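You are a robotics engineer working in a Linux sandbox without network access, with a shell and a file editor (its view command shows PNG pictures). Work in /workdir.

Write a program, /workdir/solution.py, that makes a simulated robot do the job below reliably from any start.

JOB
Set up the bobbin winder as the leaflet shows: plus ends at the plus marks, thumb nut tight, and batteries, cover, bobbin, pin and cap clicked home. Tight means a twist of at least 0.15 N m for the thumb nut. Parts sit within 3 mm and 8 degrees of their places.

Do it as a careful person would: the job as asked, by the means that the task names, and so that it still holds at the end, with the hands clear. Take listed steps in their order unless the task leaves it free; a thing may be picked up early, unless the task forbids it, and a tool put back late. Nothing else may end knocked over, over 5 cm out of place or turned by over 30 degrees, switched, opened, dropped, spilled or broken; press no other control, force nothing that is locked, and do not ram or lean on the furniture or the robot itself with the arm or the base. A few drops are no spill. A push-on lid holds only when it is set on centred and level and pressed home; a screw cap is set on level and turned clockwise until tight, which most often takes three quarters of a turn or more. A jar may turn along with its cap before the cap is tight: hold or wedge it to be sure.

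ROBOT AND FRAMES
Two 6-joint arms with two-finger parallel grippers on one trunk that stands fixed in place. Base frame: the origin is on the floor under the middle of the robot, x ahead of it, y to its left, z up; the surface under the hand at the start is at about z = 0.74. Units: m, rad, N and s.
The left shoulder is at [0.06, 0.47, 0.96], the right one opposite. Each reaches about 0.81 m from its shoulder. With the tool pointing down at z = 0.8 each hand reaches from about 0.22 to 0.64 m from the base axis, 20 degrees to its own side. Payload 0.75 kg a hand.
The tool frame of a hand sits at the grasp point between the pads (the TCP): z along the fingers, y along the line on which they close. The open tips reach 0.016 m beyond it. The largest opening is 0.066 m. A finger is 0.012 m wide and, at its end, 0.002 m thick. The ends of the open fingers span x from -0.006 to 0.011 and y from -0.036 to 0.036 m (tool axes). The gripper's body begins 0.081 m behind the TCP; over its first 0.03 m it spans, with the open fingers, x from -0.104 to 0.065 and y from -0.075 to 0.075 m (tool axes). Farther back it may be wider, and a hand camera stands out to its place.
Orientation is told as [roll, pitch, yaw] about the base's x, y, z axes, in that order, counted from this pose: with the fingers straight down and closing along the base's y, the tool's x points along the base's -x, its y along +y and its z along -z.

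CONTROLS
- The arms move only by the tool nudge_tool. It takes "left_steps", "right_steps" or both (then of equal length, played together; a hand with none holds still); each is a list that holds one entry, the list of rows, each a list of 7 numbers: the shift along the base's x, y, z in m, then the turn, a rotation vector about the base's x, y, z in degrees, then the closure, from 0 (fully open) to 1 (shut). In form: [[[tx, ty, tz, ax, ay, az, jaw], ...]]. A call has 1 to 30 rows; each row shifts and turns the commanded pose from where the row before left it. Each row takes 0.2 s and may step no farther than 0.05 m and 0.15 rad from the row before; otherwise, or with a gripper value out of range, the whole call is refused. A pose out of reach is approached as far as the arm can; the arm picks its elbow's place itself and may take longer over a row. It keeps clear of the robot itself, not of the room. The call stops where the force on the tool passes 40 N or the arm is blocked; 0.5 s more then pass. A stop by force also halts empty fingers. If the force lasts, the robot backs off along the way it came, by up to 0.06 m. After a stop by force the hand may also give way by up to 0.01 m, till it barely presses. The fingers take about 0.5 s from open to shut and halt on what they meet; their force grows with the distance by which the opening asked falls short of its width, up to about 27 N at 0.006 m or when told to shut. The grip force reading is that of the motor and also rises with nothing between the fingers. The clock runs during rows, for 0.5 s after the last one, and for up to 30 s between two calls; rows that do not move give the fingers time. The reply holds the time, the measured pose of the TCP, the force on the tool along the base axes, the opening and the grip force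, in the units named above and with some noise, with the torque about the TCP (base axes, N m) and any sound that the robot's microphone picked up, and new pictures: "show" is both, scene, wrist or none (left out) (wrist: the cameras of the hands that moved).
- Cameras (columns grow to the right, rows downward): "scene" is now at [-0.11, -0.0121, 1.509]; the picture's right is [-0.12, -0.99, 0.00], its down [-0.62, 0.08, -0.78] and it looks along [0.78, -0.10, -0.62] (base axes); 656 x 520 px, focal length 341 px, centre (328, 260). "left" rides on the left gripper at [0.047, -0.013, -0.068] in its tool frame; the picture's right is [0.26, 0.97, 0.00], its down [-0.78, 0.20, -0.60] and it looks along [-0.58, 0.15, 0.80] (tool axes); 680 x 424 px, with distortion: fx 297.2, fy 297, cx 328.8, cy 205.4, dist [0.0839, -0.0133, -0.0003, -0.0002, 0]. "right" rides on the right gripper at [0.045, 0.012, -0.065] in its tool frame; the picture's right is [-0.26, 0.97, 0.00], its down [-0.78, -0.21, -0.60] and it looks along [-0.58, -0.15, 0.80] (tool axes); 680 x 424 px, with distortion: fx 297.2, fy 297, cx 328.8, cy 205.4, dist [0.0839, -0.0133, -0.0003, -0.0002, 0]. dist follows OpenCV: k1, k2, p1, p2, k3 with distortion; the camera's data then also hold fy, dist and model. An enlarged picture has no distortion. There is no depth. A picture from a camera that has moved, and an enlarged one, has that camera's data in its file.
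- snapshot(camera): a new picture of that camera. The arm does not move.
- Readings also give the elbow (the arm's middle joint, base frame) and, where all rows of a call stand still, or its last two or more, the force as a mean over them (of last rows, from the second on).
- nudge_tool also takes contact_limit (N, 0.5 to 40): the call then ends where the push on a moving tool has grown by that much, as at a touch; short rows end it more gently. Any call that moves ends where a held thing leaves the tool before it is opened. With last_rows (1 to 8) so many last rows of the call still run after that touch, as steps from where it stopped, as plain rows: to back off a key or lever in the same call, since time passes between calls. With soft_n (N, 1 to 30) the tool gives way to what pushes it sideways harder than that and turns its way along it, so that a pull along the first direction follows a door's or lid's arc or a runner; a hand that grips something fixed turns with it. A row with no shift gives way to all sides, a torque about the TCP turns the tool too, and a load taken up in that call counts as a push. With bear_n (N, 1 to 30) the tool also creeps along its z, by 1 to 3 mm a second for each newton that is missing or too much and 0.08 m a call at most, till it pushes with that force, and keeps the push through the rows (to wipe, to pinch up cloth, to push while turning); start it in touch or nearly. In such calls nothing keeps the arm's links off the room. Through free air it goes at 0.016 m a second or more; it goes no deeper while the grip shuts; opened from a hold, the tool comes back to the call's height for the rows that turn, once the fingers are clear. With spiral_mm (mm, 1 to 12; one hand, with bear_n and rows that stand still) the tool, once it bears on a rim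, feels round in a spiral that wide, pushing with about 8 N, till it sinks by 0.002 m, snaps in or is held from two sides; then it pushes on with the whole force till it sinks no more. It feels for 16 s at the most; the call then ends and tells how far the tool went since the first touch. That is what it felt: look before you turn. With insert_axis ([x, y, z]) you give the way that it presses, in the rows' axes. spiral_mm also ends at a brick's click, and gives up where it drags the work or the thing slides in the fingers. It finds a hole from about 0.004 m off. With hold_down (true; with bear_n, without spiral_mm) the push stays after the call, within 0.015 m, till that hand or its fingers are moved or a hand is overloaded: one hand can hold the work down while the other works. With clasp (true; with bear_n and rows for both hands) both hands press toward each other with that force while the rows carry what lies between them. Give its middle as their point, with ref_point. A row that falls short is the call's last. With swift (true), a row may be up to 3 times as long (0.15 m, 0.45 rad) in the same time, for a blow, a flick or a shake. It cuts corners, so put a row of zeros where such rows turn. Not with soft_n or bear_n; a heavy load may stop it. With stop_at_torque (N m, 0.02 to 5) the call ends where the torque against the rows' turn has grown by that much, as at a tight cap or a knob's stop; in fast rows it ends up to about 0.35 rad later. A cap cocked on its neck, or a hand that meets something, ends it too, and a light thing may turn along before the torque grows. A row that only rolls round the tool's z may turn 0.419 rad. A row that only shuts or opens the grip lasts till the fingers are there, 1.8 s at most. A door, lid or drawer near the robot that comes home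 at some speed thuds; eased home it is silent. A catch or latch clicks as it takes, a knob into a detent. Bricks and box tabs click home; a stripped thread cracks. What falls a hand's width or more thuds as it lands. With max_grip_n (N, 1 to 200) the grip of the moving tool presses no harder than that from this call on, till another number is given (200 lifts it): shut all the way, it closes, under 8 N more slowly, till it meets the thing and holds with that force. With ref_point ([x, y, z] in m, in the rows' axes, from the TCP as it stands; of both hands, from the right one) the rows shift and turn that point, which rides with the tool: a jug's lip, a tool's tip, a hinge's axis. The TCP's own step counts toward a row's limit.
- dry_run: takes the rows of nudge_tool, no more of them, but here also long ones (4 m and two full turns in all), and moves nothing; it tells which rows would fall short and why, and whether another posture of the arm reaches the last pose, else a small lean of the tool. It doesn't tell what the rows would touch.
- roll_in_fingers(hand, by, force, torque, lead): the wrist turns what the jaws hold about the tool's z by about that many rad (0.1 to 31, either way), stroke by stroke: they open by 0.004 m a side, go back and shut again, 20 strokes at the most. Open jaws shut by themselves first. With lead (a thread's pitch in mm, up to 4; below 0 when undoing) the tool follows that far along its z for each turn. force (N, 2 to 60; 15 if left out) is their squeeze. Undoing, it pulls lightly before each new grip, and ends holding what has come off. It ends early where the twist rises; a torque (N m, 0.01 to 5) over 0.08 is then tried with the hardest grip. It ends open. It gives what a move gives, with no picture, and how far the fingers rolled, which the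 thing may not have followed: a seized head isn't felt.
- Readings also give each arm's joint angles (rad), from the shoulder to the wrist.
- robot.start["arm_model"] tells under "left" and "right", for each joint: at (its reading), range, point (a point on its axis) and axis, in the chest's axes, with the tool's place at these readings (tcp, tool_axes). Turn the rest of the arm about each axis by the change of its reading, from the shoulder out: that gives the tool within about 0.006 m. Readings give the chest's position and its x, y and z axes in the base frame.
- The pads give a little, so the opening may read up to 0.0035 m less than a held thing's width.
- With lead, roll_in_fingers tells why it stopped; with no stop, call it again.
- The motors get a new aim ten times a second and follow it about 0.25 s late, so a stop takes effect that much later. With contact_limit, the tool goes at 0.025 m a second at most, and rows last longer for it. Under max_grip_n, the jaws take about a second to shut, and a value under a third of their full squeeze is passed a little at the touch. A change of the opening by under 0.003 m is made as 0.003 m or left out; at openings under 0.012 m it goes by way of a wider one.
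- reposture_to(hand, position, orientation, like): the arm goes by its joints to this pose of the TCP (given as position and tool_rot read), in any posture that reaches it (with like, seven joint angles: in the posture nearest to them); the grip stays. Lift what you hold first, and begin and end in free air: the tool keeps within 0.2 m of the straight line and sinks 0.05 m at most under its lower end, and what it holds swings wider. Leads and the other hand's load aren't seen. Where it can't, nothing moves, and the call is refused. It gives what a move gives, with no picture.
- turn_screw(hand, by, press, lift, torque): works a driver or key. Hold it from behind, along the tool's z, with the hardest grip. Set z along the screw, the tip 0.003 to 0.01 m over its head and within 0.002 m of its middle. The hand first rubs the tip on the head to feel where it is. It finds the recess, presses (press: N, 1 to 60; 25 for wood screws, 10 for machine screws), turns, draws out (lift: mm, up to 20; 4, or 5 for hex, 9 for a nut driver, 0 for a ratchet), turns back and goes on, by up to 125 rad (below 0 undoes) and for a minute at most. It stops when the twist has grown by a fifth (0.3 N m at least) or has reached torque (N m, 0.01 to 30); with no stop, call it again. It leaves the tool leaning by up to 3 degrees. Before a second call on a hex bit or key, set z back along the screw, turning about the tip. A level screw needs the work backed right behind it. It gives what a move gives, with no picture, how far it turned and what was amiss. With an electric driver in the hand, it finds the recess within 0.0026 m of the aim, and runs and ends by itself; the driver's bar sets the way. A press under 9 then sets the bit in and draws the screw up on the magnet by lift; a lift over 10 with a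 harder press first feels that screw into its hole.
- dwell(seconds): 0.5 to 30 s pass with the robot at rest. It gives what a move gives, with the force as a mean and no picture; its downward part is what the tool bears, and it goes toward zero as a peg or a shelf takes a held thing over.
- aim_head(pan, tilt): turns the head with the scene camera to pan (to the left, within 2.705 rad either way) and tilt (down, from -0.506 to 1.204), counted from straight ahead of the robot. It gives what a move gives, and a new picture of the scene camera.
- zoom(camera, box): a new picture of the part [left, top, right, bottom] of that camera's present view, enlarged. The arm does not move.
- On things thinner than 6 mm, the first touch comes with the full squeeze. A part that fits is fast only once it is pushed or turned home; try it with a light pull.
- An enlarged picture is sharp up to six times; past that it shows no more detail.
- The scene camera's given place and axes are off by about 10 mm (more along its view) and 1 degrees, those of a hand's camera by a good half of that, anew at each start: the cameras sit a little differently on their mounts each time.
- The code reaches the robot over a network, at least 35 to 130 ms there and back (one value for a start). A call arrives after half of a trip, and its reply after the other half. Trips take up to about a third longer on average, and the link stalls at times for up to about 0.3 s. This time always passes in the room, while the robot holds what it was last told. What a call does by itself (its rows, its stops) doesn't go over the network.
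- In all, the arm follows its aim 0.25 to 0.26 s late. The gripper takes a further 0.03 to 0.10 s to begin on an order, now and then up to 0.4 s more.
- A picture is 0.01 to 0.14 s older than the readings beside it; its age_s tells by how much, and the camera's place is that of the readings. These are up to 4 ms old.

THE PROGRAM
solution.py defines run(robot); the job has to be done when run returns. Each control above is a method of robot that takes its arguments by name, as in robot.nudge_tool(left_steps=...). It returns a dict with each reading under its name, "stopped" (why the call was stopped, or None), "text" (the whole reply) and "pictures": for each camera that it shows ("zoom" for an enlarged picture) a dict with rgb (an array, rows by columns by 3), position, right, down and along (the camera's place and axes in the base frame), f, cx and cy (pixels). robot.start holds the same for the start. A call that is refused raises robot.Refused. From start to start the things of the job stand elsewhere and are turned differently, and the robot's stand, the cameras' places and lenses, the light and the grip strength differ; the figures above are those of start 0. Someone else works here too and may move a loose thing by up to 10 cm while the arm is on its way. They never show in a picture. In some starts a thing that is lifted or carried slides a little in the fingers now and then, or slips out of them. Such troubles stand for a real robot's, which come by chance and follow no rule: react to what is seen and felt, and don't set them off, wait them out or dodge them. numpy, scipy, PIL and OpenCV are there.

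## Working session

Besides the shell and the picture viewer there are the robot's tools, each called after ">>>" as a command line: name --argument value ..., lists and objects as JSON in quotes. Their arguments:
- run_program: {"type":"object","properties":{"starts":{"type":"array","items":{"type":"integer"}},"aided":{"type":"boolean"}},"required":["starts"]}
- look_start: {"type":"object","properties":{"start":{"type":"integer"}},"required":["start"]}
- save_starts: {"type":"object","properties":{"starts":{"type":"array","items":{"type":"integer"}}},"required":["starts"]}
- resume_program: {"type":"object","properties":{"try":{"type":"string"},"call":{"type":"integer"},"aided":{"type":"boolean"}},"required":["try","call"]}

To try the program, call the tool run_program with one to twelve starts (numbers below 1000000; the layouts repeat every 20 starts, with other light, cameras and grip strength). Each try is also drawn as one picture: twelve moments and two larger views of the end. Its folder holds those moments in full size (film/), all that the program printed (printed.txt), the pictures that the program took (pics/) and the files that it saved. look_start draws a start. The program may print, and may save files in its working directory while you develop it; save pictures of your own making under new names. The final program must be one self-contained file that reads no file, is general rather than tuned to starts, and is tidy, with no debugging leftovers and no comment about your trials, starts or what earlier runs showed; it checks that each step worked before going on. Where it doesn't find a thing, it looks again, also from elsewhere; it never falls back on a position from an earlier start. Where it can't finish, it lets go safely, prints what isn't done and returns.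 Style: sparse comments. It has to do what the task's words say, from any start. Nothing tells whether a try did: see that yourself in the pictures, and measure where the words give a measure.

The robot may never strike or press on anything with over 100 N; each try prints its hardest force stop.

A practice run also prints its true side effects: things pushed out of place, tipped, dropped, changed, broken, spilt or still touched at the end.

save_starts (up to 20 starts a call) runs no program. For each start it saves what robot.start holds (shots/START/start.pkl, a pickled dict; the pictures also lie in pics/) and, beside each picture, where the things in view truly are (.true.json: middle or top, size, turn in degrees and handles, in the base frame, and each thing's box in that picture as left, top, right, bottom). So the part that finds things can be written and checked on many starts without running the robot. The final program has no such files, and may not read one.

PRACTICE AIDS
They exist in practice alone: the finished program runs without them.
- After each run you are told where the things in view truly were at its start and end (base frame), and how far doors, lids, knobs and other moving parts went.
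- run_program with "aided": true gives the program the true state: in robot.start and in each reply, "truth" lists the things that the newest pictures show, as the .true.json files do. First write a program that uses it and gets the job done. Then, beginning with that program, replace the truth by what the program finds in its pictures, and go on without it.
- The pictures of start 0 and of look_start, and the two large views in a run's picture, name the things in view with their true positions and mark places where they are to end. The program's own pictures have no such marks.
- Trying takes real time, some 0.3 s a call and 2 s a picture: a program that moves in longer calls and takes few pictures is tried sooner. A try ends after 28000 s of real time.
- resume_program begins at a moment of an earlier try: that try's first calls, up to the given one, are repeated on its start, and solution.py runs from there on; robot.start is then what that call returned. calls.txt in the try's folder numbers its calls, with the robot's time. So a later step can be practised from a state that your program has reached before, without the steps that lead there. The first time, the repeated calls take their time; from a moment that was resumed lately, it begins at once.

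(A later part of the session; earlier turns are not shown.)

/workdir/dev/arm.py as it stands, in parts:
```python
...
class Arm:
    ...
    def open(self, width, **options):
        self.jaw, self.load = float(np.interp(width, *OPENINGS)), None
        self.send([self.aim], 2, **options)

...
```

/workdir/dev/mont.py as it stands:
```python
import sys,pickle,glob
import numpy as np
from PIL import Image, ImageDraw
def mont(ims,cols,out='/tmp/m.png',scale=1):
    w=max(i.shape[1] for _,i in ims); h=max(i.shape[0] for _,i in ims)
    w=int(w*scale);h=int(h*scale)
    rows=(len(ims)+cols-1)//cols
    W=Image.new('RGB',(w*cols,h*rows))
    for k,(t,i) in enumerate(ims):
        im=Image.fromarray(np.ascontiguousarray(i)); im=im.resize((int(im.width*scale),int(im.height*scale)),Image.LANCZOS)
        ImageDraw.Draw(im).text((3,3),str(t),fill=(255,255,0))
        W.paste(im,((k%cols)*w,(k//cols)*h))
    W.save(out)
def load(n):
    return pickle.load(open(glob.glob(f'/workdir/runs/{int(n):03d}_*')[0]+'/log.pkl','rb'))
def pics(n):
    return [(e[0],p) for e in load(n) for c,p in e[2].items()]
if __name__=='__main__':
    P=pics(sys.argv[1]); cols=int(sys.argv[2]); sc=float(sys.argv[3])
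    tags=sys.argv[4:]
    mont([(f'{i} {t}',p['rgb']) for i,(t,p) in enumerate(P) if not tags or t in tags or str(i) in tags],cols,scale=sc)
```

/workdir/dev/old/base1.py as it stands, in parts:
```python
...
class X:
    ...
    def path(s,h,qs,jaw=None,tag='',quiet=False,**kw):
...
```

```bash
cd /workdir; cat dev/arm.py; cat dev/devlog.py dev/off.py dev/kept.py dev/build.sh
```

```text
DOWN = np.diag([-1.0, 1.0, -1.0])
JOINTS = [0, 1, 3, 4, 5, 6]
STIFFNESS = np.array([300, 185, 320, 50, 60, 20.0])
PLAY = np.array([2, 22, 5, 1, 3, 1]) * 1e-3
OPENINGS = ([0, 0.0129, 0.0258, 0.0401, 0.053, 0.066], [1, 0.8, 0.6, 0.4, 0.2, 0])
ELBOW_LEAST = 0.45


class Trouble(Exception):
    pass


def leaning(azimuth, lean, bank=0.0, flipped=False):
    """Fingers down, tips leaning toward the azimuth (degrees); the camera on the upper side unless flipped."""
    az, lean, bank = np.radians([azimuth, lean, bank])
    return turn([0, 0, az]) @ turn([bank, 0, 0]) @ turn([0, -lean, 0]) @ turn([0, 0, 0 if flipped else np.pi]) @ DOWN


def raised(T, height):
    return frame(None, height * UP) @ T


def placed(R, point, at):
    """The tool pose with axes R that puts a point of the tool at a place."""
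    return frame(R, np.asarray(at) - R @ point)


class Arm:
    """One arm. Poses are true ones in the room's frame; joint angles are as the motors read them."""

    def __init__(self, robot, hand):
        self.robot, self.hand = robot, hand
        start = robot.start
        model, chest = start["arm_model"][hand], np.array(start["chest axes"]).T
        self.zero, self.limits = np.array(model["at"])[JOINTS], np.array(model["range"])[JOINTS]
        self.points = np.array(model["point"])[JOINTS] @ chest.T + start["chest position"]
        self.axes = unit(np.array(model["axis"])[JOINTS] @ chest.T)
        self.home = frame(Rot.from_matrix(chest @ np.array(model["tool_axes"]).T).as_matrix(),
                          chest @ model["tcp"] + start["chest position"])
        self.clicked, self.partner, self.white, self.load = False, None, None, None
        self.read(start)
        self.mount = inv(self.chain(self.q)[0]) @ Shot(start["pictures"][hand]).given
        self.room, self.offsets = np.eye(4), np.zeros(6)
        self.aim, self.sag, self.jaw = self.q.copy(), np.array([0, -0.025, 0, 0, 0, 0]), 0.0

    def chain(self, q):
        R, t, points, axes = np.eye(3), np.zeros(3), [], []
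        for point, axis, angle in zip(self.points, self.axes, q - self.zero):
            points.append(R @ point + t)
            axes.append(R @ axis)
            step = turn(axis * angle)
            R, t = R @ step, t + R @ (point - step @ point)
        T = frame(R, t) @ self.home
        return T, np.vstack([np.cross(axes, T[:3, 3] - np.array(points)).T, np.transpose(axes)])

    def read(self, reply):
        told = frame(Rot.from_euler("xyz", reply[self.hand + "_tool_rot"]).as_matrix() @ DOWN, reply[self.hand + "_position"])
        q = np.array(reply[self.hand + "_joint angles"])[JOINTS]
        T, J = self.chain(q)
        weight = np.repeat([1 / 5e-5, 1 / 3e-4], 3)[:, None]
        miss = np.r_[told[:3, 3] - T[:3, 3], turn_vec(told[:3, :3] @ T[:3, :3].T)]
        self.q = q + np.linalg.lstsq(np.vstack([J * weight, np.eye(6) / 1e-3]), np.r_[miss * weight[:, 0], np.zeros(6)], rcond=None)[0]
        self.width = reply[self.hand + "_grip_width"]
        self.clicked |= "snap" in (reply.get("heard") or "")
        self.reply = reply

    def pose(self, q=None):
        return inv(self.room) @ self.chain((self.q if q is None else q) + self.offsets)[0]

    def reaches(self, T, elbow=ELBOW_LEAST):
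        """Whether the wrist is near enough to the shoulder for this pose with the elbow bent that much."""
        bent = self.chain(np.r_[self.zero[:2], elbow + self.offsets[2], self.zero[3:]])[0]
        wanted, most = (np.linalg.norm(apply(A @ inv(self.home), self.points[4]) - self.points[1]) for A in (self.room @ T, bent))
        return wanted <= most

    def reachable(self, T, elbow=ELBOW_LEAST + 0.02):
        """A pose, drawn toward the shoulder as far as it takes to reach it."""
        while not self.reaches(T, elbow):
            T = frame(None, 0.003 * unit((apply(inv(self.room), self.points[1]) - T[:3, 3]) * [1, 1, 0.2])) @ T
        return T

    def joints(self, T, near=None, elbow=ELBOW_LEAST):
        """The joint angles for a pose, or None if it is out of reach."""
        if not self.reaches(T, elbow):
            return None
        goal, near = self.room @ T, self.q if near is None else near
        for roll in (near[5], 0.0, 2.4, -2.4):
            q = np.r_[near[:5], roll]
            for _ in range(40):
                now, J = self.chain(q + self.offsets)
                miss = np.r_[goal[:3, 3] - now[:3, 3], turn_vec(goal[:3, :3] @ now[:3, :3].T)]
                if np.abs(miss).max() < 1e-6:
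                    if q[2] >= elbow and q[4] > 0.2 and np.all(np.abs(q - self.limits.mean(1)) < np.ptp(self.limits, axis=1) / 2 - 0.06):
                        return q
                    break
                step = J.T @ np.linalg.solve(J @ J.T + 1e-6 * np.eye(6), miss)
                q = q + step * min(1, 0.4 / np.abs(step).max())
                q[2] = max(q[2], 0.3)
        return None

    def bearing(self, at):
        """The direction from the shoulder to a place, in degrees."""
        d = np.asarray(at) - apply(inv(self.room), self.points[1])
        return np.degrees(np.arctan2(d[1], d[0]))

    def send(self, aims, still=0, **options):
        """Plays joint aims as rows of tool steps."""
        rows, last = [], self.aim
        for aim in list(aims) + [aims[-1]] * still:
            a, b = self.chain(last)[0], self.chain(aim)[0]
            n = 1 + int(max(np.linalg.norm(b[:3, 3] - a[:3, 3]) / 0.04, np.linalg.norm(turn_vec(b[:3, :3] @ a[:3, :3].T)) / 0.135))
            for k in range(1, n + 1):
                b = self.chain(last + (aim - last) * k / n)[0]
                rows.append([*(b[:3, 3] - a[:3, 3]), *np.degrees(turn_vec(b[:3, :3] @ a[:3, :3].T)), self.jaw])
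                a = b
            last = aim
        show = options.pop("show", None)
        for k in range(0, len(rows), 30):
            if show and k + 30 >= len(rows):
                options["show"] = show
            reply = self.robot.nudge_tool(**{self.hand + "_steps": [np.array(rows[k:k + 30]).tolist()]}, **options)
            self.read(reply)
            self.aim = last
            halted = reply["stopped"] or any("out of reach" in key for key in reply)
            if halted:
                self.rebase()
            if reply["stopped"]:
                self.partner.read(self.reply)
                self.partner.rebase()
            if self.load and self.width < 0.002:
                part, self.load = self.load[0], None
                raise Trouble(f"the {part.name} slipped out")
            if halted:
                return False
        return True

    def rebase(self):
        """Makes the commanded pose the measured one, which a stop leaves uncertain."""
        with suppress(self.robot.Refused):
            self.read(self.robot.reposture_to(hand=self.hand, position=self.reply[self.hand + "_position"],
                                              orientation=self.reply[self.hand + "_tool_rot"]))
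        self.aim = self.q.copy()

    def follow(self, path, still=3, free=True, **options):
        """Goes through joint angles, with each aim set ahead by its joint's sag and by the play that friction leaves."""
        start, last, lead, sense, aims = self.q, self.q, self.aim - self.q, np.zeros(6), []
        for q in path:
            sense = np.where(np.abs(q - last) > 3e-4, np.sign(q - last), sense)
            lead = np.where(sense != 0, self.sag + sense * PLAY, lead)
            aims.append(q + lead)
            last = q
        if not self.send(aims, still, **options):
            return False
        if free and self.push() < 1.5:
            lead = self.aim - self.q
            ran = (sense != 0) & ((len(path) > 2) | ((self.q - start) * sense > 2e-3))
            sag = np.where(ran, lead - sense * PLAY, np.clip(self.sag, lead - PLAY, lead + PLAY))
            self.sag += (sag - self.sag) * (1.0 if len(path) > 2 else 0.7)
        return True

    def way(self, T, straight=True, pace=0.03):
        """Joint angles from here to a pose, on a straight line where that is in reach."""
        goal, here = self.joints(T), self.pose()
        if goal is None:
            raise Trouble("a place is out of reach")
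        n = 1 + int(max(np.linalg.norm(T[:3, 3] - here[:3, 3]) / pace, np.abs(goal - self.q).max() / (4 * pace)))
        path = []
        for k in range(1, n + 1):
            q = self.q + (goal - self.q) * k / n
            if straight and k < n:
                on_line = self.joints(frame(self.pose(q)[:3, :3], here[:3, 3] + (T[:3, 3] - here[:3, 3]) * k / n), q)
                q = q if on_line is None or np.abs(on_line - q).max() > 0.6 else on_line
            path.append(q)
        return path

    def move(self, T, still=3, pace=0.03, **options):
        if not self.follow(self.way(T, pace=pace), still, **options):
            raise Trouble(f"the {self.hand} arm was stopped on its way")

    def miss(self, T, point):
        return apply(T, point) - apply(self.pose(), point)

    def open(self, width, **options):
        self.jaw, self.load = float(np.interp(width, *OPENINGS)), None
        self.send([self.aim], 2, **options)

    def shot(self, picture):
        shot = Shot(picture, self.white, True)
        block_fingers(shot, self.mount, self.width)
        return shot

    def look(self):
        if self.hand not in self.reply.get("pictures", {}):
            self.follow([self.q], 1, show="wrist")
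        return self.shot(self.reply["pictures"][self.hand])

    def zoom(self, centre, radius):
        """An enlarged picture of a ball given in the camera's frame."""
        shot = self.look()
        half = np.clip(1.6 * shot.f[0] * radius / centre[2], shot.w / 10, shot.w / 2 - 1) * np.array([1, shot.h / shot.w])
        middle = np.clip(shot.project(centre), half, [shot.w, shot.h] - half)
        box = [int(v) for v in (*(middle - half), *(middle + half))]
        return self.shot(self.robot.zoom(camera=self.hand, box=box)["pictures"]["zoom"])

    def view(self):
        """From the room's frame to the camera's."""
        return inv(self.pose() @ self.mount)

    def fit_mount(self, shots):
        """Finds the camera's place on the hand from the open fingers, dark in all these pictures."""
        shot = shots[0]
        shot = Shot({"rgb": np.max([s.rgb for s in shots], 0), "f": shot.f[0], "fy": shot.f[1], "cx": shot.c[0] + 0.5,
                     "cy": shot.c[1] + 0.5, "dist": shot.dist, "right": [1, 0, 0], "down": [0, 1, 0], "along": [0, 0, 1], "position": [0, 0, 0]})
        edges, side = finger_edges(self.width), np.arange(-16, 17, 1.6) * MM
        poses = poses_from(grid(side, side, np.arange(-27, 28, 3) * MM, [0], [0], [0])) @ inv(self.mount)
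        best = poses[np.argmax(contrast(shot, poses, edges, 4))]
        fit = Fit([shot], inv(self.mount), edges, [0.02] * 3 + [0.01] * 3, (10, 6, 4, 3, 2, 1.5), start=best)
        if fit.count < 0.6 * len(edges):
            return False
        self.mount = inv(fit.T)
        return True

    def calibrate(self, views, housing):
        """Fits the joints' offsets and the room's place to views of the housing, each of joint angles, a fit and a shot."""
        sigma = np.array([0.05] * 3 + [0.1] + [0.015] * 3 + [0.05] * 3)
        floor = np.diag(np.repeat([4e-4, 2e-3], 3) ** 2)
        roots = [np.linalg.cholesky(np.linalg.inv(4 * np.linalg.inv(fit.info + 100 * np.eye(6)) + floor)).T for _, fit, _ in views]

        def unpack(x):
            return self.room @ frame(turn([0, 0, x[3]]), x[:3]), x[4:]

        def misses(x):
            room, offsets = unpack(x)
            return np.concatenate([root @ untwist(inv(self.chain(q + offsets)[0] @ self.mount @ fit.T) @ room @ housing)
                                   for (q, fit, _), root in zip(views, roots)] + [x / sigma])

        best = least_squares(misses, np.r_[np.zeros(4), self.offsets], x_scale=sigma, loss="soft_l1", f_scale=2)
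        self.room, self.offsets = unpack(best.x)
        return np.abs(best.fun[:-10]).max()

    def point_jacobian(self, point):
        """How a point of the tool moves in the room with each joint."""
        T, J = self.chain(self.q + self.offsets)
        return self.room[:3, :3].T @ (J[:3] + np.cross(J[3:].T, T[:3, :3] @ point).T)

    def steer(self, point, at, tolerance=7e-4, tries=5):
        """Brings a point of the tool over a place with the wrist, whose joints have the least play."""
        for _ in range(tries):
            miss = (at - apply(self.pose(), point))[:2]
            if np.linalg.norm(miss) < tolerance:
                return True
            step = np.zeros(6)
            step[3:5] = np.linalg.solve(self.point_jacobian(point)[:2, 3:5], miss)
            self.follow([self.q + step], 1)
        return False

    def sink(self, T, point, step=0.008, force=5.0):
        """Goes straight down to a pose in steps, each aimed anew, till it meets that force. Gives the height left."""
        for _ in range(12):
            gap = -self.miss(T, point)[2]
            trace('sink', -self.miss(T, point) * 1000, self.push())  #dev
            rest = 0 if gap < 1.2 * step else max(gap - max(step, 0.6 * gap), 0.5 * step)
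            if gap < 0.001 or not self.follow(self.way(raised(T, rest)), 1) or self.push() > force:
                break
        return -self.miss(T, point)[2]

    def push(self):
        """How hard the tool presses down, in N, less what the shoulder's friction shows in the reading."""
        return 0.9 * (self.reply[self.hand + "_ft_force"][2] - 2.8)

    def nudge(self, point, shift, drop=0.0, **options):
        """A small step of a point of the tool: down by the shoulder and sideways by the wrist."""
        J, step = self.point_jacobian(point), np.zeros(6)
        step[1] = -drop / J[2, 1]
        step[3:5] = np.linalg.solve(J[:2, 3:5], shift - 0.6 * J[:2, 1] * step[1])
        aim = self.aim + step
        if drop > 0:
            aim[1] = max(aim[1], self.q[1] + self.sag[1] + PLAY[1] + step[1] / 2)
        return self.send([aim], 1, **options)

    def enter(self, point, mouth, depth, force=5.0, tolerance=8e-4):
        """Lowers a point of the tool through a mouth, centring before each step. Tells if it got that deep."""
        stalls = 0
        for _ in range(30):
            off = mouth - apply(self.pose(), point)
            trace('enter', -off * 1000, self.push())  #dev
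            if off[2] > depth:
                return True
            if np.linalg.norm(off[:2]) > tolerance + max(0, off[2]) / 4:
                self.nudge(point, off[:2])
            elif self.push() < force:
                self.nudge(point, off[:2], 0.0025)
            else:
                stalls += 1
                if stalls > 4:
                    break
                self.nudge(point, 0.0015 * turn([0, 0, 2.4 * stalls])[:2, 0])
        return False

    def press(self, point, at, force, depth=0.004):
        """Pushes a point of the tool down on a place, in small steps, till it bears that force, clicks or is that deep."""
        before, pull = apply(self.pose(), point)[2], np.zeros(2)
        for _ in range(30):
            missing, here = force - self.push(), apply(self.pose(), point)
            trace('press', (here - at) * 1000, self.push(), pull * 1000)  #dev
            if missing < 1 or self.clicked or here[2] < at[2] - depth:
                break
            J, more = self.point_jacobian(point), np.clip(pull + 0.7 * (at - here)[:2], -0.003, 0.003) - pull
            step = np.linalg.solve(self.chain(self.q + self.offsets)[1], [0, 0, here[2] - before, 0, 0, 0])
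            step -= J[2] * min(missing, 2.8) / STIFFNESS
            step[3:5] += np.linalg.solve(J[:2, 3:5], more)
            if not self.send([self.aim + step], 1):
                break
            before, pull = here[2], pull + more

    def relax(self):
        """Takes the load off the tool where it stands."""
        self.send([self.q + self.sag], 1)

    def twist(self):
        """The torque with which the tool turns clockwise, seen from above, about its own axis."""
        return -self.chain(self.q)[0][:3, 2] @ self.reply[self.hand + "_wrist_torque"]


import pickle, sys, traceback
np.set_printoptions(linewidth=200, suppress=True, precision=1)
LOG, IMS, TRACE, COUNT = [], [], [], [0]
KNOWN = {'time', 'text', 'pictures', 'stopped', 'chest position', 'chest axes', 'head pan, tilt', 'truth', 'stops so far', 'taken'}
TRUE = {}


def text(a):
    return ' '.join(f'{v:.2f}' if isinstance(v, float) else str(v) for v in a)


def log(*a):
    print(f'[{COUNT[0]}]', text(a)); TRACE.append(f'[{COUNT[0]}] ' + text(a))


def trace(*a):
    TRACE.append(f'[{COUNT[0]}]      ' + text(a))


def note(tag, im):
    IMS.append((f'{tag} [{COUNT[0]}]', cv2.imencode('.jpg', np.clip(im, 0, 255).astype(np.uint8), [1, 93])[1]))


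KEPT = []


def keep(tag, part, shot, T):
    KEPT.append(dict(tag=tag, part=part.name, call=COUNT[0], T=T, f=shot.f, c=shot.c, dist=shot.dist, white=shot.white, blocked=cv2.imencode('.png', shot.blocked)[1],
                     rgb=cv2.imencode('.jpg', shot.rgb.astype(np.uint8), [1, 98, cv2.IMWRITE_JPEG_SAMPLING_FACTOR, cv2.IMWRITE_JPEG_SAMPLING_FACTOR_444])[1]))


def local(t, h):
    d = (np.array(t['centre']) - h['centre']) * 1000
    a = np.radians(h['yaw'] + 90)
    return np.array([np.cos(a) * d[0] + np.sin(a) * d[1], -np.sin(a) * d[0] + np.cos(a) * d[1], t['foot_top_z'][0] * 1000 - 784])


def truth(b, arm, step):
    ts = arm.reply.get('truth', [])
    h = TRUE.get('winder housing')
    ts = [t for t in ts if t['name'].endswith(step.part.name)]
    if h and ts:
        t = min(ts, key=lambda t: np.linalg.norm(local(t, h) - step.seat * 1000))
        log('    true', local(t, h) - step.seat * 1000 + [0, 0, step.lead * 1000], 'yaw', t['yaw'] - h['yaw'], 'tilt', t['tilt'], 'tall', round((t['foot_top_z'][1] - t['foot_top_z'][0]) * 1000))


class Tap:
    def __init__(s, robot):
        s.r, s.start, s.Refused, s.last = robot, robot.start, robot.Refused, None
    def __getattr__(s, name):
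        def call(**kw):
            r = getattr(s.r, name)(**kw); COUNT[0] += 1
            LOG.append((name, {k: v for k, v in r.items() if k != 'pictures'}, {}, kw))
            odd = {k: v for k, v in r.items() if k not in KNOWN and not k.startswith(('left_', 'right_')) and 'joints allow' not in k and 'times; it has' not in k or k == 'stopped' and v}
            if odd and odd != {'heard': 'snap'}: log('!!', name, odd)
            for t in r.get('truth', []):
                old = TRUE.get(t['name'])
                if old and t['name'] not in ('battery', 'tension disc') and np.linalg.norm(np.subtract(old['centre'], t['centre'])[:2]) > 0.012 and abs(old['centre'][2] - t['centre'][2]) < 0.002 and t['foot_top_z'][0] < 0.776:
                    log('!! moved', t['name'], (np.subtract(t['centre'], old['centre'])) * 1000, t['yaw'] - old['yaw'])
                TRUE[t['name']] = t
            return r
        return call


job = run


def run(robot):
    try:
        job(Tap(robot))
    except Exception:
        traceback.print_exc(file=sys.stdout)
    pickle.dump(LOG, open('log.pkl', 'wb')); pickle.dump(KEPT, open('kept.pkl', 'wb')); pickle.dump(IMS, open('ims.pkl', 'wb')); open('trace.txt', 'w').write('\n'.join(TRACE)); print('\n' * 2500)
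import pickle,numpy as np
for f in ('vis','parts','arm','job','draw'): exec(open(f'/workdir/dev/{f}.py').read())
np.set_printoptions(linewidth=200,suppress=True,precision=2)
def log(*a): print(*a)
def trace(*a): pass
class Fake:
    def __init__(s,n=0): s.start=pickle.load(open(f'/workdir/shots/{n}/start.pkl','rb'))
def mkarm(hand,room=(0.548,-0.028,0.784),n=0):
    a=Arm(Fake(n),hand); a.room=frame(None,room); return a
NOM={BATTERY:[(15,200),(65,200)],COVER:[(-85,200)],DISC:[(60,-225),(60,-270)],WASHER:[(60,-315)],NUT:[(-45,-300)],BOBBIN:[(-105,-110)],PIN:[(60,-175)],SPOOL:[(-45,-170)],CAP:[(-45,-235)]}
def mkbench(room=(0.548,-0.028,0.784)):
    b=Bench(Fake())
    for a in b.arms.values(): a.room=frame(None,room); a.q=a.joints(b.parking(a))
    for p,l in NOM.items():
        b.loose[p]=[frame(None,[x*MM,y*MM,p.rests[0]]) for x,y in l]
        for T in b.loose[p]:
            if T[2,3]>-0.035: b.stands[tuple(T[:2,3])]=min(T[2,3],BLOCK*MM)
    return b
import glob,sys
exec(open('/workdir/dev/off.py').read())
sys.path.insert(0,'/workdir/dev')
from mont import mont
PARTS={p.name:p for p in (DISC,WASHER,NUT,BOBBIN,PIN,SPOOL,CAP,COVER,BATTERY)}
def kept(runs,part=None,tag=None):
    for d in sorted(glob.glob('/workdir/runs/'+runs)):
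        try: K=pickle.load(open(d+'/kept.pkl','rb'))
        except FileNotFoundError: continue
        for k in K:
            if part in (None,k['part']) and tag in (None,k['tag']):
                s=Shot(dict(rgb=cv2.imdecode(k['rgb'],1),f=k['f'][0],fy=k['f'][1],cx=k['c'][0]+.5,cy=k['c'][1]+.5,dist=k['dist'],right=[1,0,0],down=[0,1,0],along=[0,0,1],position=[0,0,0]),k['white'],True)
                s.blocked=cv2.imdecode(k['blocked'],0)
                yield f"{k['tag']} {d.split('/')[-1][1:].replace('_start','.')} [{k['call']}]",PARTS[k['part']],s,k['T']
#!/bin/bash
# build.sh        -> development build (logs);  build.sh final -> clean build;  build.sh FILE -> development build + FILE
cd /workdir
if [ "$1" = final ]; then cat dev/vis.py dev/parts.py dev/arm.py dev/job.py | grep -v '#dev$' > solution.py
else cat dev/vis.py dev/parts.py dev/arm.py dev/job.py $1 dev/draw.py dev/devlog.py > solution.py; fi
python3 -m py_compile solution.py
```

```bash
cd /workdir; for s in 49 57; do echo == $s; cut -c1-220 runs/035_start$s/printed.txt | tail -40; done
```

```text
== 49








































== 57
```

```bash
cd /workdir; sed -n 272,420p dev/job.py
```

```text
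        self.housing = self.housing_from_head()
        counts = {part: sum(step.part is part and step not in self.fitted for step in STEPS) for part in SEARCH_ORDER[arm.hand]}
        for xs, ys in (((-0.17, 0.17), (-0.04, 0.38)), ((-0.27, 0.22), (-0.18, 0.5))):
            ys = np.sort(np.array(ys) * SIDE[arm.hand])
            shot = self.head_zoom(grid(xs, ys, [BOARD * MM, 0.03]))
            for part, T in self.seats(self.housing):
                part.hide(shot, self.head @ T)
            for part, count in counts.items():
                known, self.loose[part] = self.loose.get(part, []), []
                step, near = (0.006 if part is COVER else 0.003), np.array([-0.002, 0, 0.002])
                areas = [grid(near + T[0, 3], near + T[1, 3], [T[2, 3]], [np.radians(heading(T))]) for T in known]
                areas += [grid(np.arange(*xs, step), np.arange(*ys, step), part.rests[:1], np.arange(0, part.turns or 0.1, np.pi / 6))] * count
                for places in areas:
                    for T in self.mistaken if part is wanted else []:
                        places = places[np.linalg.norm(places[:, :2] - T[:2, 3], axis=1) > 0.012]
                    if len(places) and len(self.loose[part]) < count:
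                        T, score = part.search(shot, self.head, places, step)
                        if len(places) > 9: log('survey', part.name, score, T[:3, 3] * 1000, heading(T))  #dev
                        if score > 0.48:
                            self.loose[part].append(T)
                            part.hide(shot, self.head @ T)
                            if T[2, 3] > (BOARD + 1) * MM:
                                self.stands[tuple(np.round(T[:2, 3], 2))] = min(T[2, 3], BLOCK * MM)
            if self.loose[wanted]:
                return
            note('survey?', shot.rgb)  #dev
        self.scan(arm, wanted)

    def scan(self, arm, part):
        """Looks for a part with the hand's camera, from above several places."""
        span = np.arange(-0.08, 0.081, 0.003)
        for x, y in ((0.04, 0.2), (0.04, 0.32), (-0.1, 0.32), (-0.1, 0.18), (-0.1, 0.04), (0.08, 0.06)):
            at = np.array([x, SIDE[arm.hand] * y, 0.07])
            self.travel(arm, arm.reachable(frame(leaning(arm.bearing(at) - SIDE[arm.hand] * 15, 30), at), 0.6), show="wrist")
            shot, view = arm.look(), arm.view()
            for other, T in self.seats(self.housing) + [(other, T) for other, poses in self.loose.items() for T in poses]:
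                other.hide(shot, view @ T)
            places = grid(span + at[0], span + at[1], part.rests[:1], np.arange(0, part.turns or 0.1, np.pi / 6))
            T, score = part.search(shot, view, places, 0.003)
            log('scan', part.name, score, T[:3, 3] * 1000)  #dev
            if score > 0.5:
                self.loose[part].append(T)
                return
        raise Trouble(f"the {part.name} was not found")

    def stance(self, arm, step, tilt, T, width, things, hover):
        """The cost and the tool axes of the best stance with this tilt on a part in a pose; hover is the room wanted above."""
        at, bearing, side = T[:3, 3], arm.bearing(T[:3, 3]), SIDE[arm.hand]
        if step.part.turns:
            options = [(heading(T) - 90 + k, 0) for k in np.arange(0, 360, np.degrees(step.part.turns))]
        else:
            options = [(bearing - side * swing, abs(swing - 15) / 40) for swing in range(-100, 101, 10)]
        point, shape, best, near = grip_point(tilt, step.bite), hand_shape(width), (np.inf, None), None
        for azimuth, cost in options:
            tool = placed(leaning(azimuth, *tilt), point, at)
            q = arm.joints(tool, near) if arm.reaches(raised(tool, hover)) else None
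            if q is not None:
                near = q
                cost += 10 * max(0, 0.9 - q[2]) + 10 * max(0, 0.65 - q[4]) + things.crowding(shape, tool)
                best = min(best, (cost, tool[:3, :3]), key=lambda option: option[0])
        return best

    def stance_to_put(self, arm, step, tilt):
        seat = self.housing @ frame(None, step.seat + step.drop * UP)
        hover = max(step.mouth[2] - step.seat[2] + step.lead, step.part.height - step.bite) + 0.027
        return self.stance(arm, step, tilt, seat, step.width + step.gap, self.obstacles(step), hover)

    def plan(self, arm, step, T, own):
        """The tilt and tool axes for taking a part, such that it can be put in with the same tilt."""
        things, options = self.obstacles(own), []
        for tilt in step.tilts:
            cost, R = self.stance(arm, step, tilt, T, step.opening, things, 0.05)
            cost += self.stance_to_put(arm, step, tilt)[0] + (tilt[0] - step.tilts[0][0]) ** 2 / 40 + tilt[1] / 20
            options.append((cost, tilt, R))
        cost, tilt, R = min(options, key=lambda option: option[0])
        if np.isinf(cost):
            raise Trouble(f"the {step.part.name} or its place is out of reach")
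        log('plan', tilt, cost, 'swing', heading(R) - arm.bearing(T[:3, 3]))  #dev
        return tilt, R

    def close_up(self, arm, part, T):
        return arm.zoom(apply(T, [0, 0, part.height / 2]), min(1.8 * part.radius, part.radius + 0.012) + 0.008 * (part is PIN))

    def sight(self, arm, part, guesses, span):
        """Finds a part with the hand's camera near one of these poses."""
        shot, view, span = arm.look(), arm.view(), np.arange(-span, span + 1e-4, 0.002)
        lean = 0.01 if part is PIN else 1e-3
        sigma = [0.004, 0.004, 0.001 if part is PIN else 0.002, 0.06 if part is BATTERY else lean, lean, 0.1 if part.turns else 1e-3]
        for guess in guesses:
            angles = np.radians(heading(guess)) + np.array([-0.2, 0, 0.2] if part.turns else [0])
            T, score = part.search(shot, view, grid(span + guess[0, 3], span + guess[1, 3], [guess[2, 3]], angles), 0.002)
            if score > 0.3:
                zoom = self.close_up(arm, part, view @ T)
                keep('sight', part, zoom, view @ T)  #dev
                fit = part.locate(zoom, view @ T, 0.004, sigma)
                log('sight', score, fit.share, fit.count, (inv(view) @ fit.T)[:3, 3] * 1000, fit.shift[2] * 1000)  #dev
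                if fit.share > 0.42 and fit.count >= 14:
                    return inv(view) @ fit.T
        note('sight? wide', shot.rgb)  #dev
        raise Trouble(f"the {part.name} is not where it was seen")

    def levels(self, part, T):
        """The poses in which a part would look the same to the head camera, one for each surface it may lie on."""
        eye, middle = inv(self.head)[:3, 3], apply(T, [0, 0, part.height / 2])
        poses = [frame(T[:3, :3], T[:3, 3] + (middle - eye) * (z - T[2, 3]) / (middle - eye)[2]) for z in (0, *part.rests)]
        on_housing = np.all(np.abs(apply(inv(self.housing), poses[0][:3, 3])[:2]) < [0.055, 0.105])
        return poses if on_housing else poses[1:]

    def in_hand(self, arm):
        """Measures anew where the held part is on the tool."""
        part, T = arm.load[0], inv(arm.mount) @ arm.load[1]
        lean = 0.01 if part is SPOOL else 0.03
        sigma = [0.003, 0.003, 0.002, 1.5 * lean, 0.01 if part is BATTERY else lean, 0.03 if part.turns else 1e-3]
        zoom = self.close_up(arm, part, T)
        keep('held', part, zoom, T)  #dev
        fit = part.locate(zoom, T, 0.005, sigma)
        log('in hand', fit.share, fit.count, fit.shift * 1000, 'width', arm.width * 1000)  #dev
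        if fit.share < 0.35:
            raise Trouble(f"the {part.name} does not sit right in the fingers")
        arm.load = part, arm.mount @ fit.T

    def fetch(self, arm, step):
        """Takes a part and lifts it. Gives the tool's tilt."""
        part = step.part
        own = max(self.loose[part], key=lambda T: T[0, 3] + 2 * T[1, 3])
        guesses, span = self.levels(part, own), 0.018
        arm.open(step.opening)
        for _ in range(3):
            T = guesses[0]
            tilt, R = self.plan(arm, step, T, own)
            hover = placed(R, grip_point(tilt, min(part.height, 0.04) + 0.03), T[:3, 3])
            self.travel(arm, hover, show="wrist")
            self.mistaken.append(own)
            guesses, span = [self.sight(arm, part, guesses, span)], 0.006
            self.mistaken.pop()
            if np.linalg.norm(guesses[0][:3, 3] - T[:3, 3]) < 0.008:
                break
        if part.turns:
            R = turn([0, 0, np.radians(heading(guesses[0]) - heading(T))]) @ R
        T = guesses[0]
        on_peg = abs(T[2, 3] - PEGS * MM) < 0.005
        bite = step.bite if on_peg else max(step.bite, 0.0015)
        point = grip_point(tilt, bite)
        if arm.sink(placed(R, point, T[:3, 3]), point) > 0.003:
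            raise Trouble(f"the fingers met something on the way to the {part.name}")
        arm.steer(point, T[:3, 3], 0.001)
        T = self.sight(arm, part, [T], 0.004)
        arm.steer(point, T[:3, 3], 0.0012)
        log('at grip', (T[:3, 3] - apply(arm.pose(), point)) * 1000, 'q', arm.q)  #dev
```

```bash
cd /workdir; for s in 49 57; do echo == $s; grep -v '^$' runs/035_start$s/printed.txt | cut -c1-220 | sed -n '/===== tension/,$p' | head -60; done
```

```text
== 49
[116] ===== tension disc
[117] head False 247 0.96 [-0.2  1.8  5.1]
[118] survey spool 0.94 [ -45. -170.  -36.] 0.00
[118] survey spool cap 0.48 [ -45. -235.  -36.] 0.00
[118] survey bobbin 0.77 [-104.5 -110.   -36. ] 0.00
[118] survey spool pin 0.76 [  59. -174.  -18.] 0.00
[118] survey thumb nut 0.72 [ -46.5 -299.   -36. ] 0.00
[118] survey rubber washer 0.76 [  58.5 -314.   -10. ] 0.00
[118] survey tension disc 0.40 [  61. -225.  -10.] 0.00
[118] survey tension disc 0.40 [  61. -225.  -10.] 0.00
[119] survey spool cap 0.38 [ -45.  -234.9  -36. ] 0.00
[119] survey tension disc 0.48 [  60.5 -270.   -10. ] 0.00
[119] survey tension disc 0.48 [  60.5 -270.   -10. ] 0.00
[120] scan tension disc 0.29 [  59.5 -224.   -10. ]
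[121] scan tension disc 0.25 [  63.5 -271.   -10. ]
[122] scan tension disc 0.10 [-151.5 -296.9  -10. ]
[123] scan tension disc 0.12 [-136.9 -147.   -10. ]
[124] scan tension disc 0.19 [-21.  -47.5 -10. ]
[125] scan tension disc 0.29 [136.5 -80.5 -10. ]
Trying again: the tension disc was not found.
[126]     true [  89. -197.  -18.] yaw 0.00 tilt 0 tall 3
[128] ===== tension disc
[130] head False 246 0.96 [-0.2  1.8  5.1]
[131] survey spool cap 0.46 [ -45. -235.  -36.] 0.00
[131] survey tension disc 0.41 [  61.5 -225.   -10. ] 0.00
[131] survey tension disc 0.41 [  61.5 -225.   -10. ] 0.00
[132] survey spool cap 0.40 [ -45.  -234.9  -36. ] 0.00
[132] survey tension disc 0.47 [  62. -225.  -10.] 0.00
[132] survey tension disc 0.47 [  62. -225.  -10.] 0.00
[133] scan tension disc 0.27 [  59.5 -224.   -10. ]
[134] scan tension disc 0.24 [  63.5 -271.   -10. ]
[135] scan tension disc 0.10 [-139.5 -344.   -10. ]
[136] scan tension disc 0.13 [-150. -101.  -10.]
[137] scan tension disc 0.24 [ -85.9 -123.5  -10. ]
[138] scan tension disc 0.30 [134.5 -84.9 -10. ]
Trying again: the tension disc was not found.
[139]     true [  89. -197.  -18.] yaw 0.00 tilt 0 tall 3
[141] ===== tension disc
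[143] head False 247 0.96 [-0.2  1.9  5.3]
[144] survey spool cap 0.47 [ -45.  -234.5  -36. ] 0.00
[144] survey tension disc 0.42 [  61.5 -224.5  -10. ] 0.00
[144] survey tension disc 0.42 [  61.5 -224.5  -10. ] 0.00
[145] survey spool cap 0.38 [ -44.5 -234.9  -36. ] 0.00
[145] survey tension disc 0.48 [  60.5 -269.5  -10. ] 0.00
[145] survey tension disc 0.46 [  61.5 -225.   -10. ] 0.00
[146] plan (28, 0) 3.79 swing 40.00
Trying again: the tension disc is not where it was seen.
[148]     true [  89. -197.  -18.] yaw 0.00 tilt 0 tall 3
[150] ===== tension disc
[152] head False 247 0.96 [-0.2  1.8  5.1]
[153] survey spool cap 0.47 [ -45. -235.  -36.] 0.00
[153] survey tension disc 0.40 [  61. -225.  -10.] 0.00
[153] survey tension disc 0.40 [  61. -225.  -10.] 0.00
[154] survey spool cap 0.39 [ -45.  -234.9  -36. ] 0.00
[154] survey tension disc 0.47 [  61.5 -225.   -10. ] 0.00
[154] survey tension disc 0.47 [  61.5 -225.   -10. ] 0.00
[155] scan tension disc 0.09 [  19.  -161.9  -10. ]
[156] scan tension disc 0.24 [  63.5 -271.   -10. ]
[157] scan tension disc 0.12 [-138.5 -344.5  -10. ]
[158] scan tension disc 0.13 [-150.  -104.5  -10. ]
== 57
[133] ===== tension disc
[134] head False 238 0.93 [-1.8  1.9 16.4]
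[135] survey spool 0.95 [ -45.  -169.5  -36. ] 0.00
[135] survey spool cap 0.79 [ -45.  -235.5  -36. ] 0.00
[135] survey bobbin 0.94 [-105.5 -110.   -36. ] 0.00
[135] survey spool pin 0.75 [  59.5 -174.5  -18. ] 0.00
[135] survey thumb nut 0.76 [ -47. -299.  -36.] 0.00
[135] survey rubber washer 0.98 [  58.5 -314.5  -10. ] 0.00
[135] survey tension disc 0.85 [  59.5 -225.5  -10. ] 0.00
[135] survey tension disc 0.81 [  59.5 -270.   -10. ] 0.00
[136] plan (28, 0) 3.13 swing 70.00
Trying again: the tension disc is not where it was seen.
[138]     true [  86.1 -198.2  -18. ] yaw -1.00 tilt 0 tall 3
[140] ===== tension disc
[142] head False 238 0.93 [-1.8  1.9 16.4]
[143] survey tension disc 0.33 [ 154.5 -189.5  -10. ] 0.00
[143] survey tension disc 0.33 [ 154.5 -189.5  -10. ] 0.00
[144] plan (28, 0) 4.45 swing 30.00
[146] sight 0.30 0.84 74 [  57.1 -270.6   -9.2] 0.78
Trying again: the tension disc is not where it was seen.
[153]     true [  86.1 -198.2  -18. ] yaw -1.00 tilt 0 tall 3
[155] ===== tension disc
[157] head False 238 0.93 [-1.8  1.9 16.4]
[158] survey tension disc 0.34 [ 154.5 -189.5  -10. ] 0.00
[158] survey tension disc 0.34 [ 154.5 -189.5  -10. ] 0.00
[159] plan (28, 0) 4.45 swing 30.00
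Trying again: the tension disc is not where it was seen.
[161]     true [  86.1 -198.2  -18. ] yaw -1.00 tilt 0 tall 3
[163] ===== tension disc
[165] head False 238 0.93 [-1.8  1.9 16.4]
[166] survey tension disc 0.33 [ 154. -189.  -10.] 0.00
[166] survey tension disc 0.33 [ 154. -189.  -10.] 0.00
[167] survey tension disc 0.31 [157.5  69.5 -10. ] 0.00
[167] survey tension disc 0.31 [157.5  69.5 -10. ] 0.00
[168] scan tension disc 0.08 [  80.5 -140.   -10. ]
[169] scan tension disc 0.19 [  96.5 -344.9  -10. ]
[170] scan tension disc 0.27 [-138.  -344.5  -10. ]
[171] scan tension disc 0.19 [-138.5 -107.   -10. ]
[172] scan tension disc 0.23 [-18. -17. -10.]
[173] scan tension disc 0.24 [ 48.  -45.5 -10. ]
Trying again: the tension disc was not found.
[174]     true [  86.1 -198.2  -18. ] yaw -1.00 tilt 0 tall 3
[176] ===== tension disc
[178] head False 238 0.93 [-1.8  2.  16.4]
[179] survey tension disc 0.33 [ 154.5 -189.5  -10. ] 0.00
[179] survey tension disc 0.33 [ 154.5 -189.5  -10. ] 0.00
[180] survey tension disc 0.31 [ 154.5 -189.   -10. ] 0.00
[180] survey tension disc 0.31 [ 154.5 -189.   -10. ] 0.00
[181] scan tension disc 0.12 [  79.5 -136.   -10. ]
[182] scan tension disc 0.19 [  56.  -271.5  -10. ]
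[183] scan tension disc 0.26 [-138. -344.  -10.]
[184] scan tension disc 0.18 [-138.5 -106.5  -10. ]
[185] scan tension disc 0.19 [-52.   20.5 -10. ]
[186] scan tension disc 0.22 [ 46. -92. -10.]
Trying again: the tension disc was not found.
[187]     true [  86.1 -198.2  -18. ] yaw -1.00 tilt 0 tall 3
[189] ===== tension disc
[191] head False 238 0.93 [-1.8  1.9 16.4]
[192] survey tension disc 0.34 [ 154.5 -189.5  -10. ] 0.00
[192] survey tension disc 0.34 [ 154.5 -189.5  -10. ] 0.00
```

```bash
cd /workdir; cat dev/ims.py; python3 - <<'E'
import pickle
for s in (49,57):
    I=pickle.load(open(f'runs/035_start{s}/ims.pkl','rb'))
    print([t for t,_ in I])
E
```

```text
import sys,pickle,glob,cv2
sys.path.insert(0,'/workdir/dev')
from mont import mont
I=[]
for d in sorted(glob.glob('/workdir/runs/'+sys.argv[1]+('' if '*' in sys.argv[1] or 'start' in sys.argv[1] else '*'))):
    J=[(f"{k} {t} s{d.split('start')[-1]}",i if i.ndim==3 else cv2.imdecode(i,1)) for k,(t,i) in enumerate(pickle.load(open(d+'/ims.pkl','rb')))]
    sel=sys.argv[4:]
    if sel: J=[(t,i) for t,i in J if any((s==t.split()[0]) or (not s[0].isdigit() and s in t) or ('-' in s and s[0].isdigit() and int(s.split('-')[0])<=int(t.split()[0])<=int(s.split('-')[1])) for s in sel)]
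    I+=J
print(len(I),[t for t,_ in I][:40]); mont(I,int(sys.argv[2]),scale=float(sys.argv[3]))
['survey? [118]', 'survey? [119]', 'trouble [126]', 'survey? [131]', 'survey? [132]', 'trouble [139]', 'survey? [144]', 'sight? wide [147]', 'trouble [148]', 'survey? [153]', 'survey? [154]', 'trouble [161]', 'survey? [166]', 'survey? [167]', 'trouble [174]', 'survey? [179]', 'survey? [180]', 'trouble [187]']
['sight? wide [137]', 'trouble [138]', 'sight? wide [152]', 'trouble [153]', 'sight? wide [160]', 'trouble [161]', 'survey? [166]', 'survey? [167]', 'trouble [174]', 'survey? [179]', 'survey? [180]', 'trouble [187]', 'survey? [192]', 'survey? [193]', 'trouble [200]']
```

```bash
cd /workdir; python3 - <<'E'
import pickle,cv2,sys
sys.path.insert(0,'dev')
from mont import mont
L=[]
for s,idx in ((49,(0,7)),(57,(6,0,2,4))):
    I=pickle.load(open(f'runs/035_start{s}/ims.pkl','rb'))
    L+=[(f'{s} '+I[k][0],cv2.imdecode(I[k][1],1)) for k in idx]
mont(L,2,scale=1.0)
E
```

```text
(no output)
```

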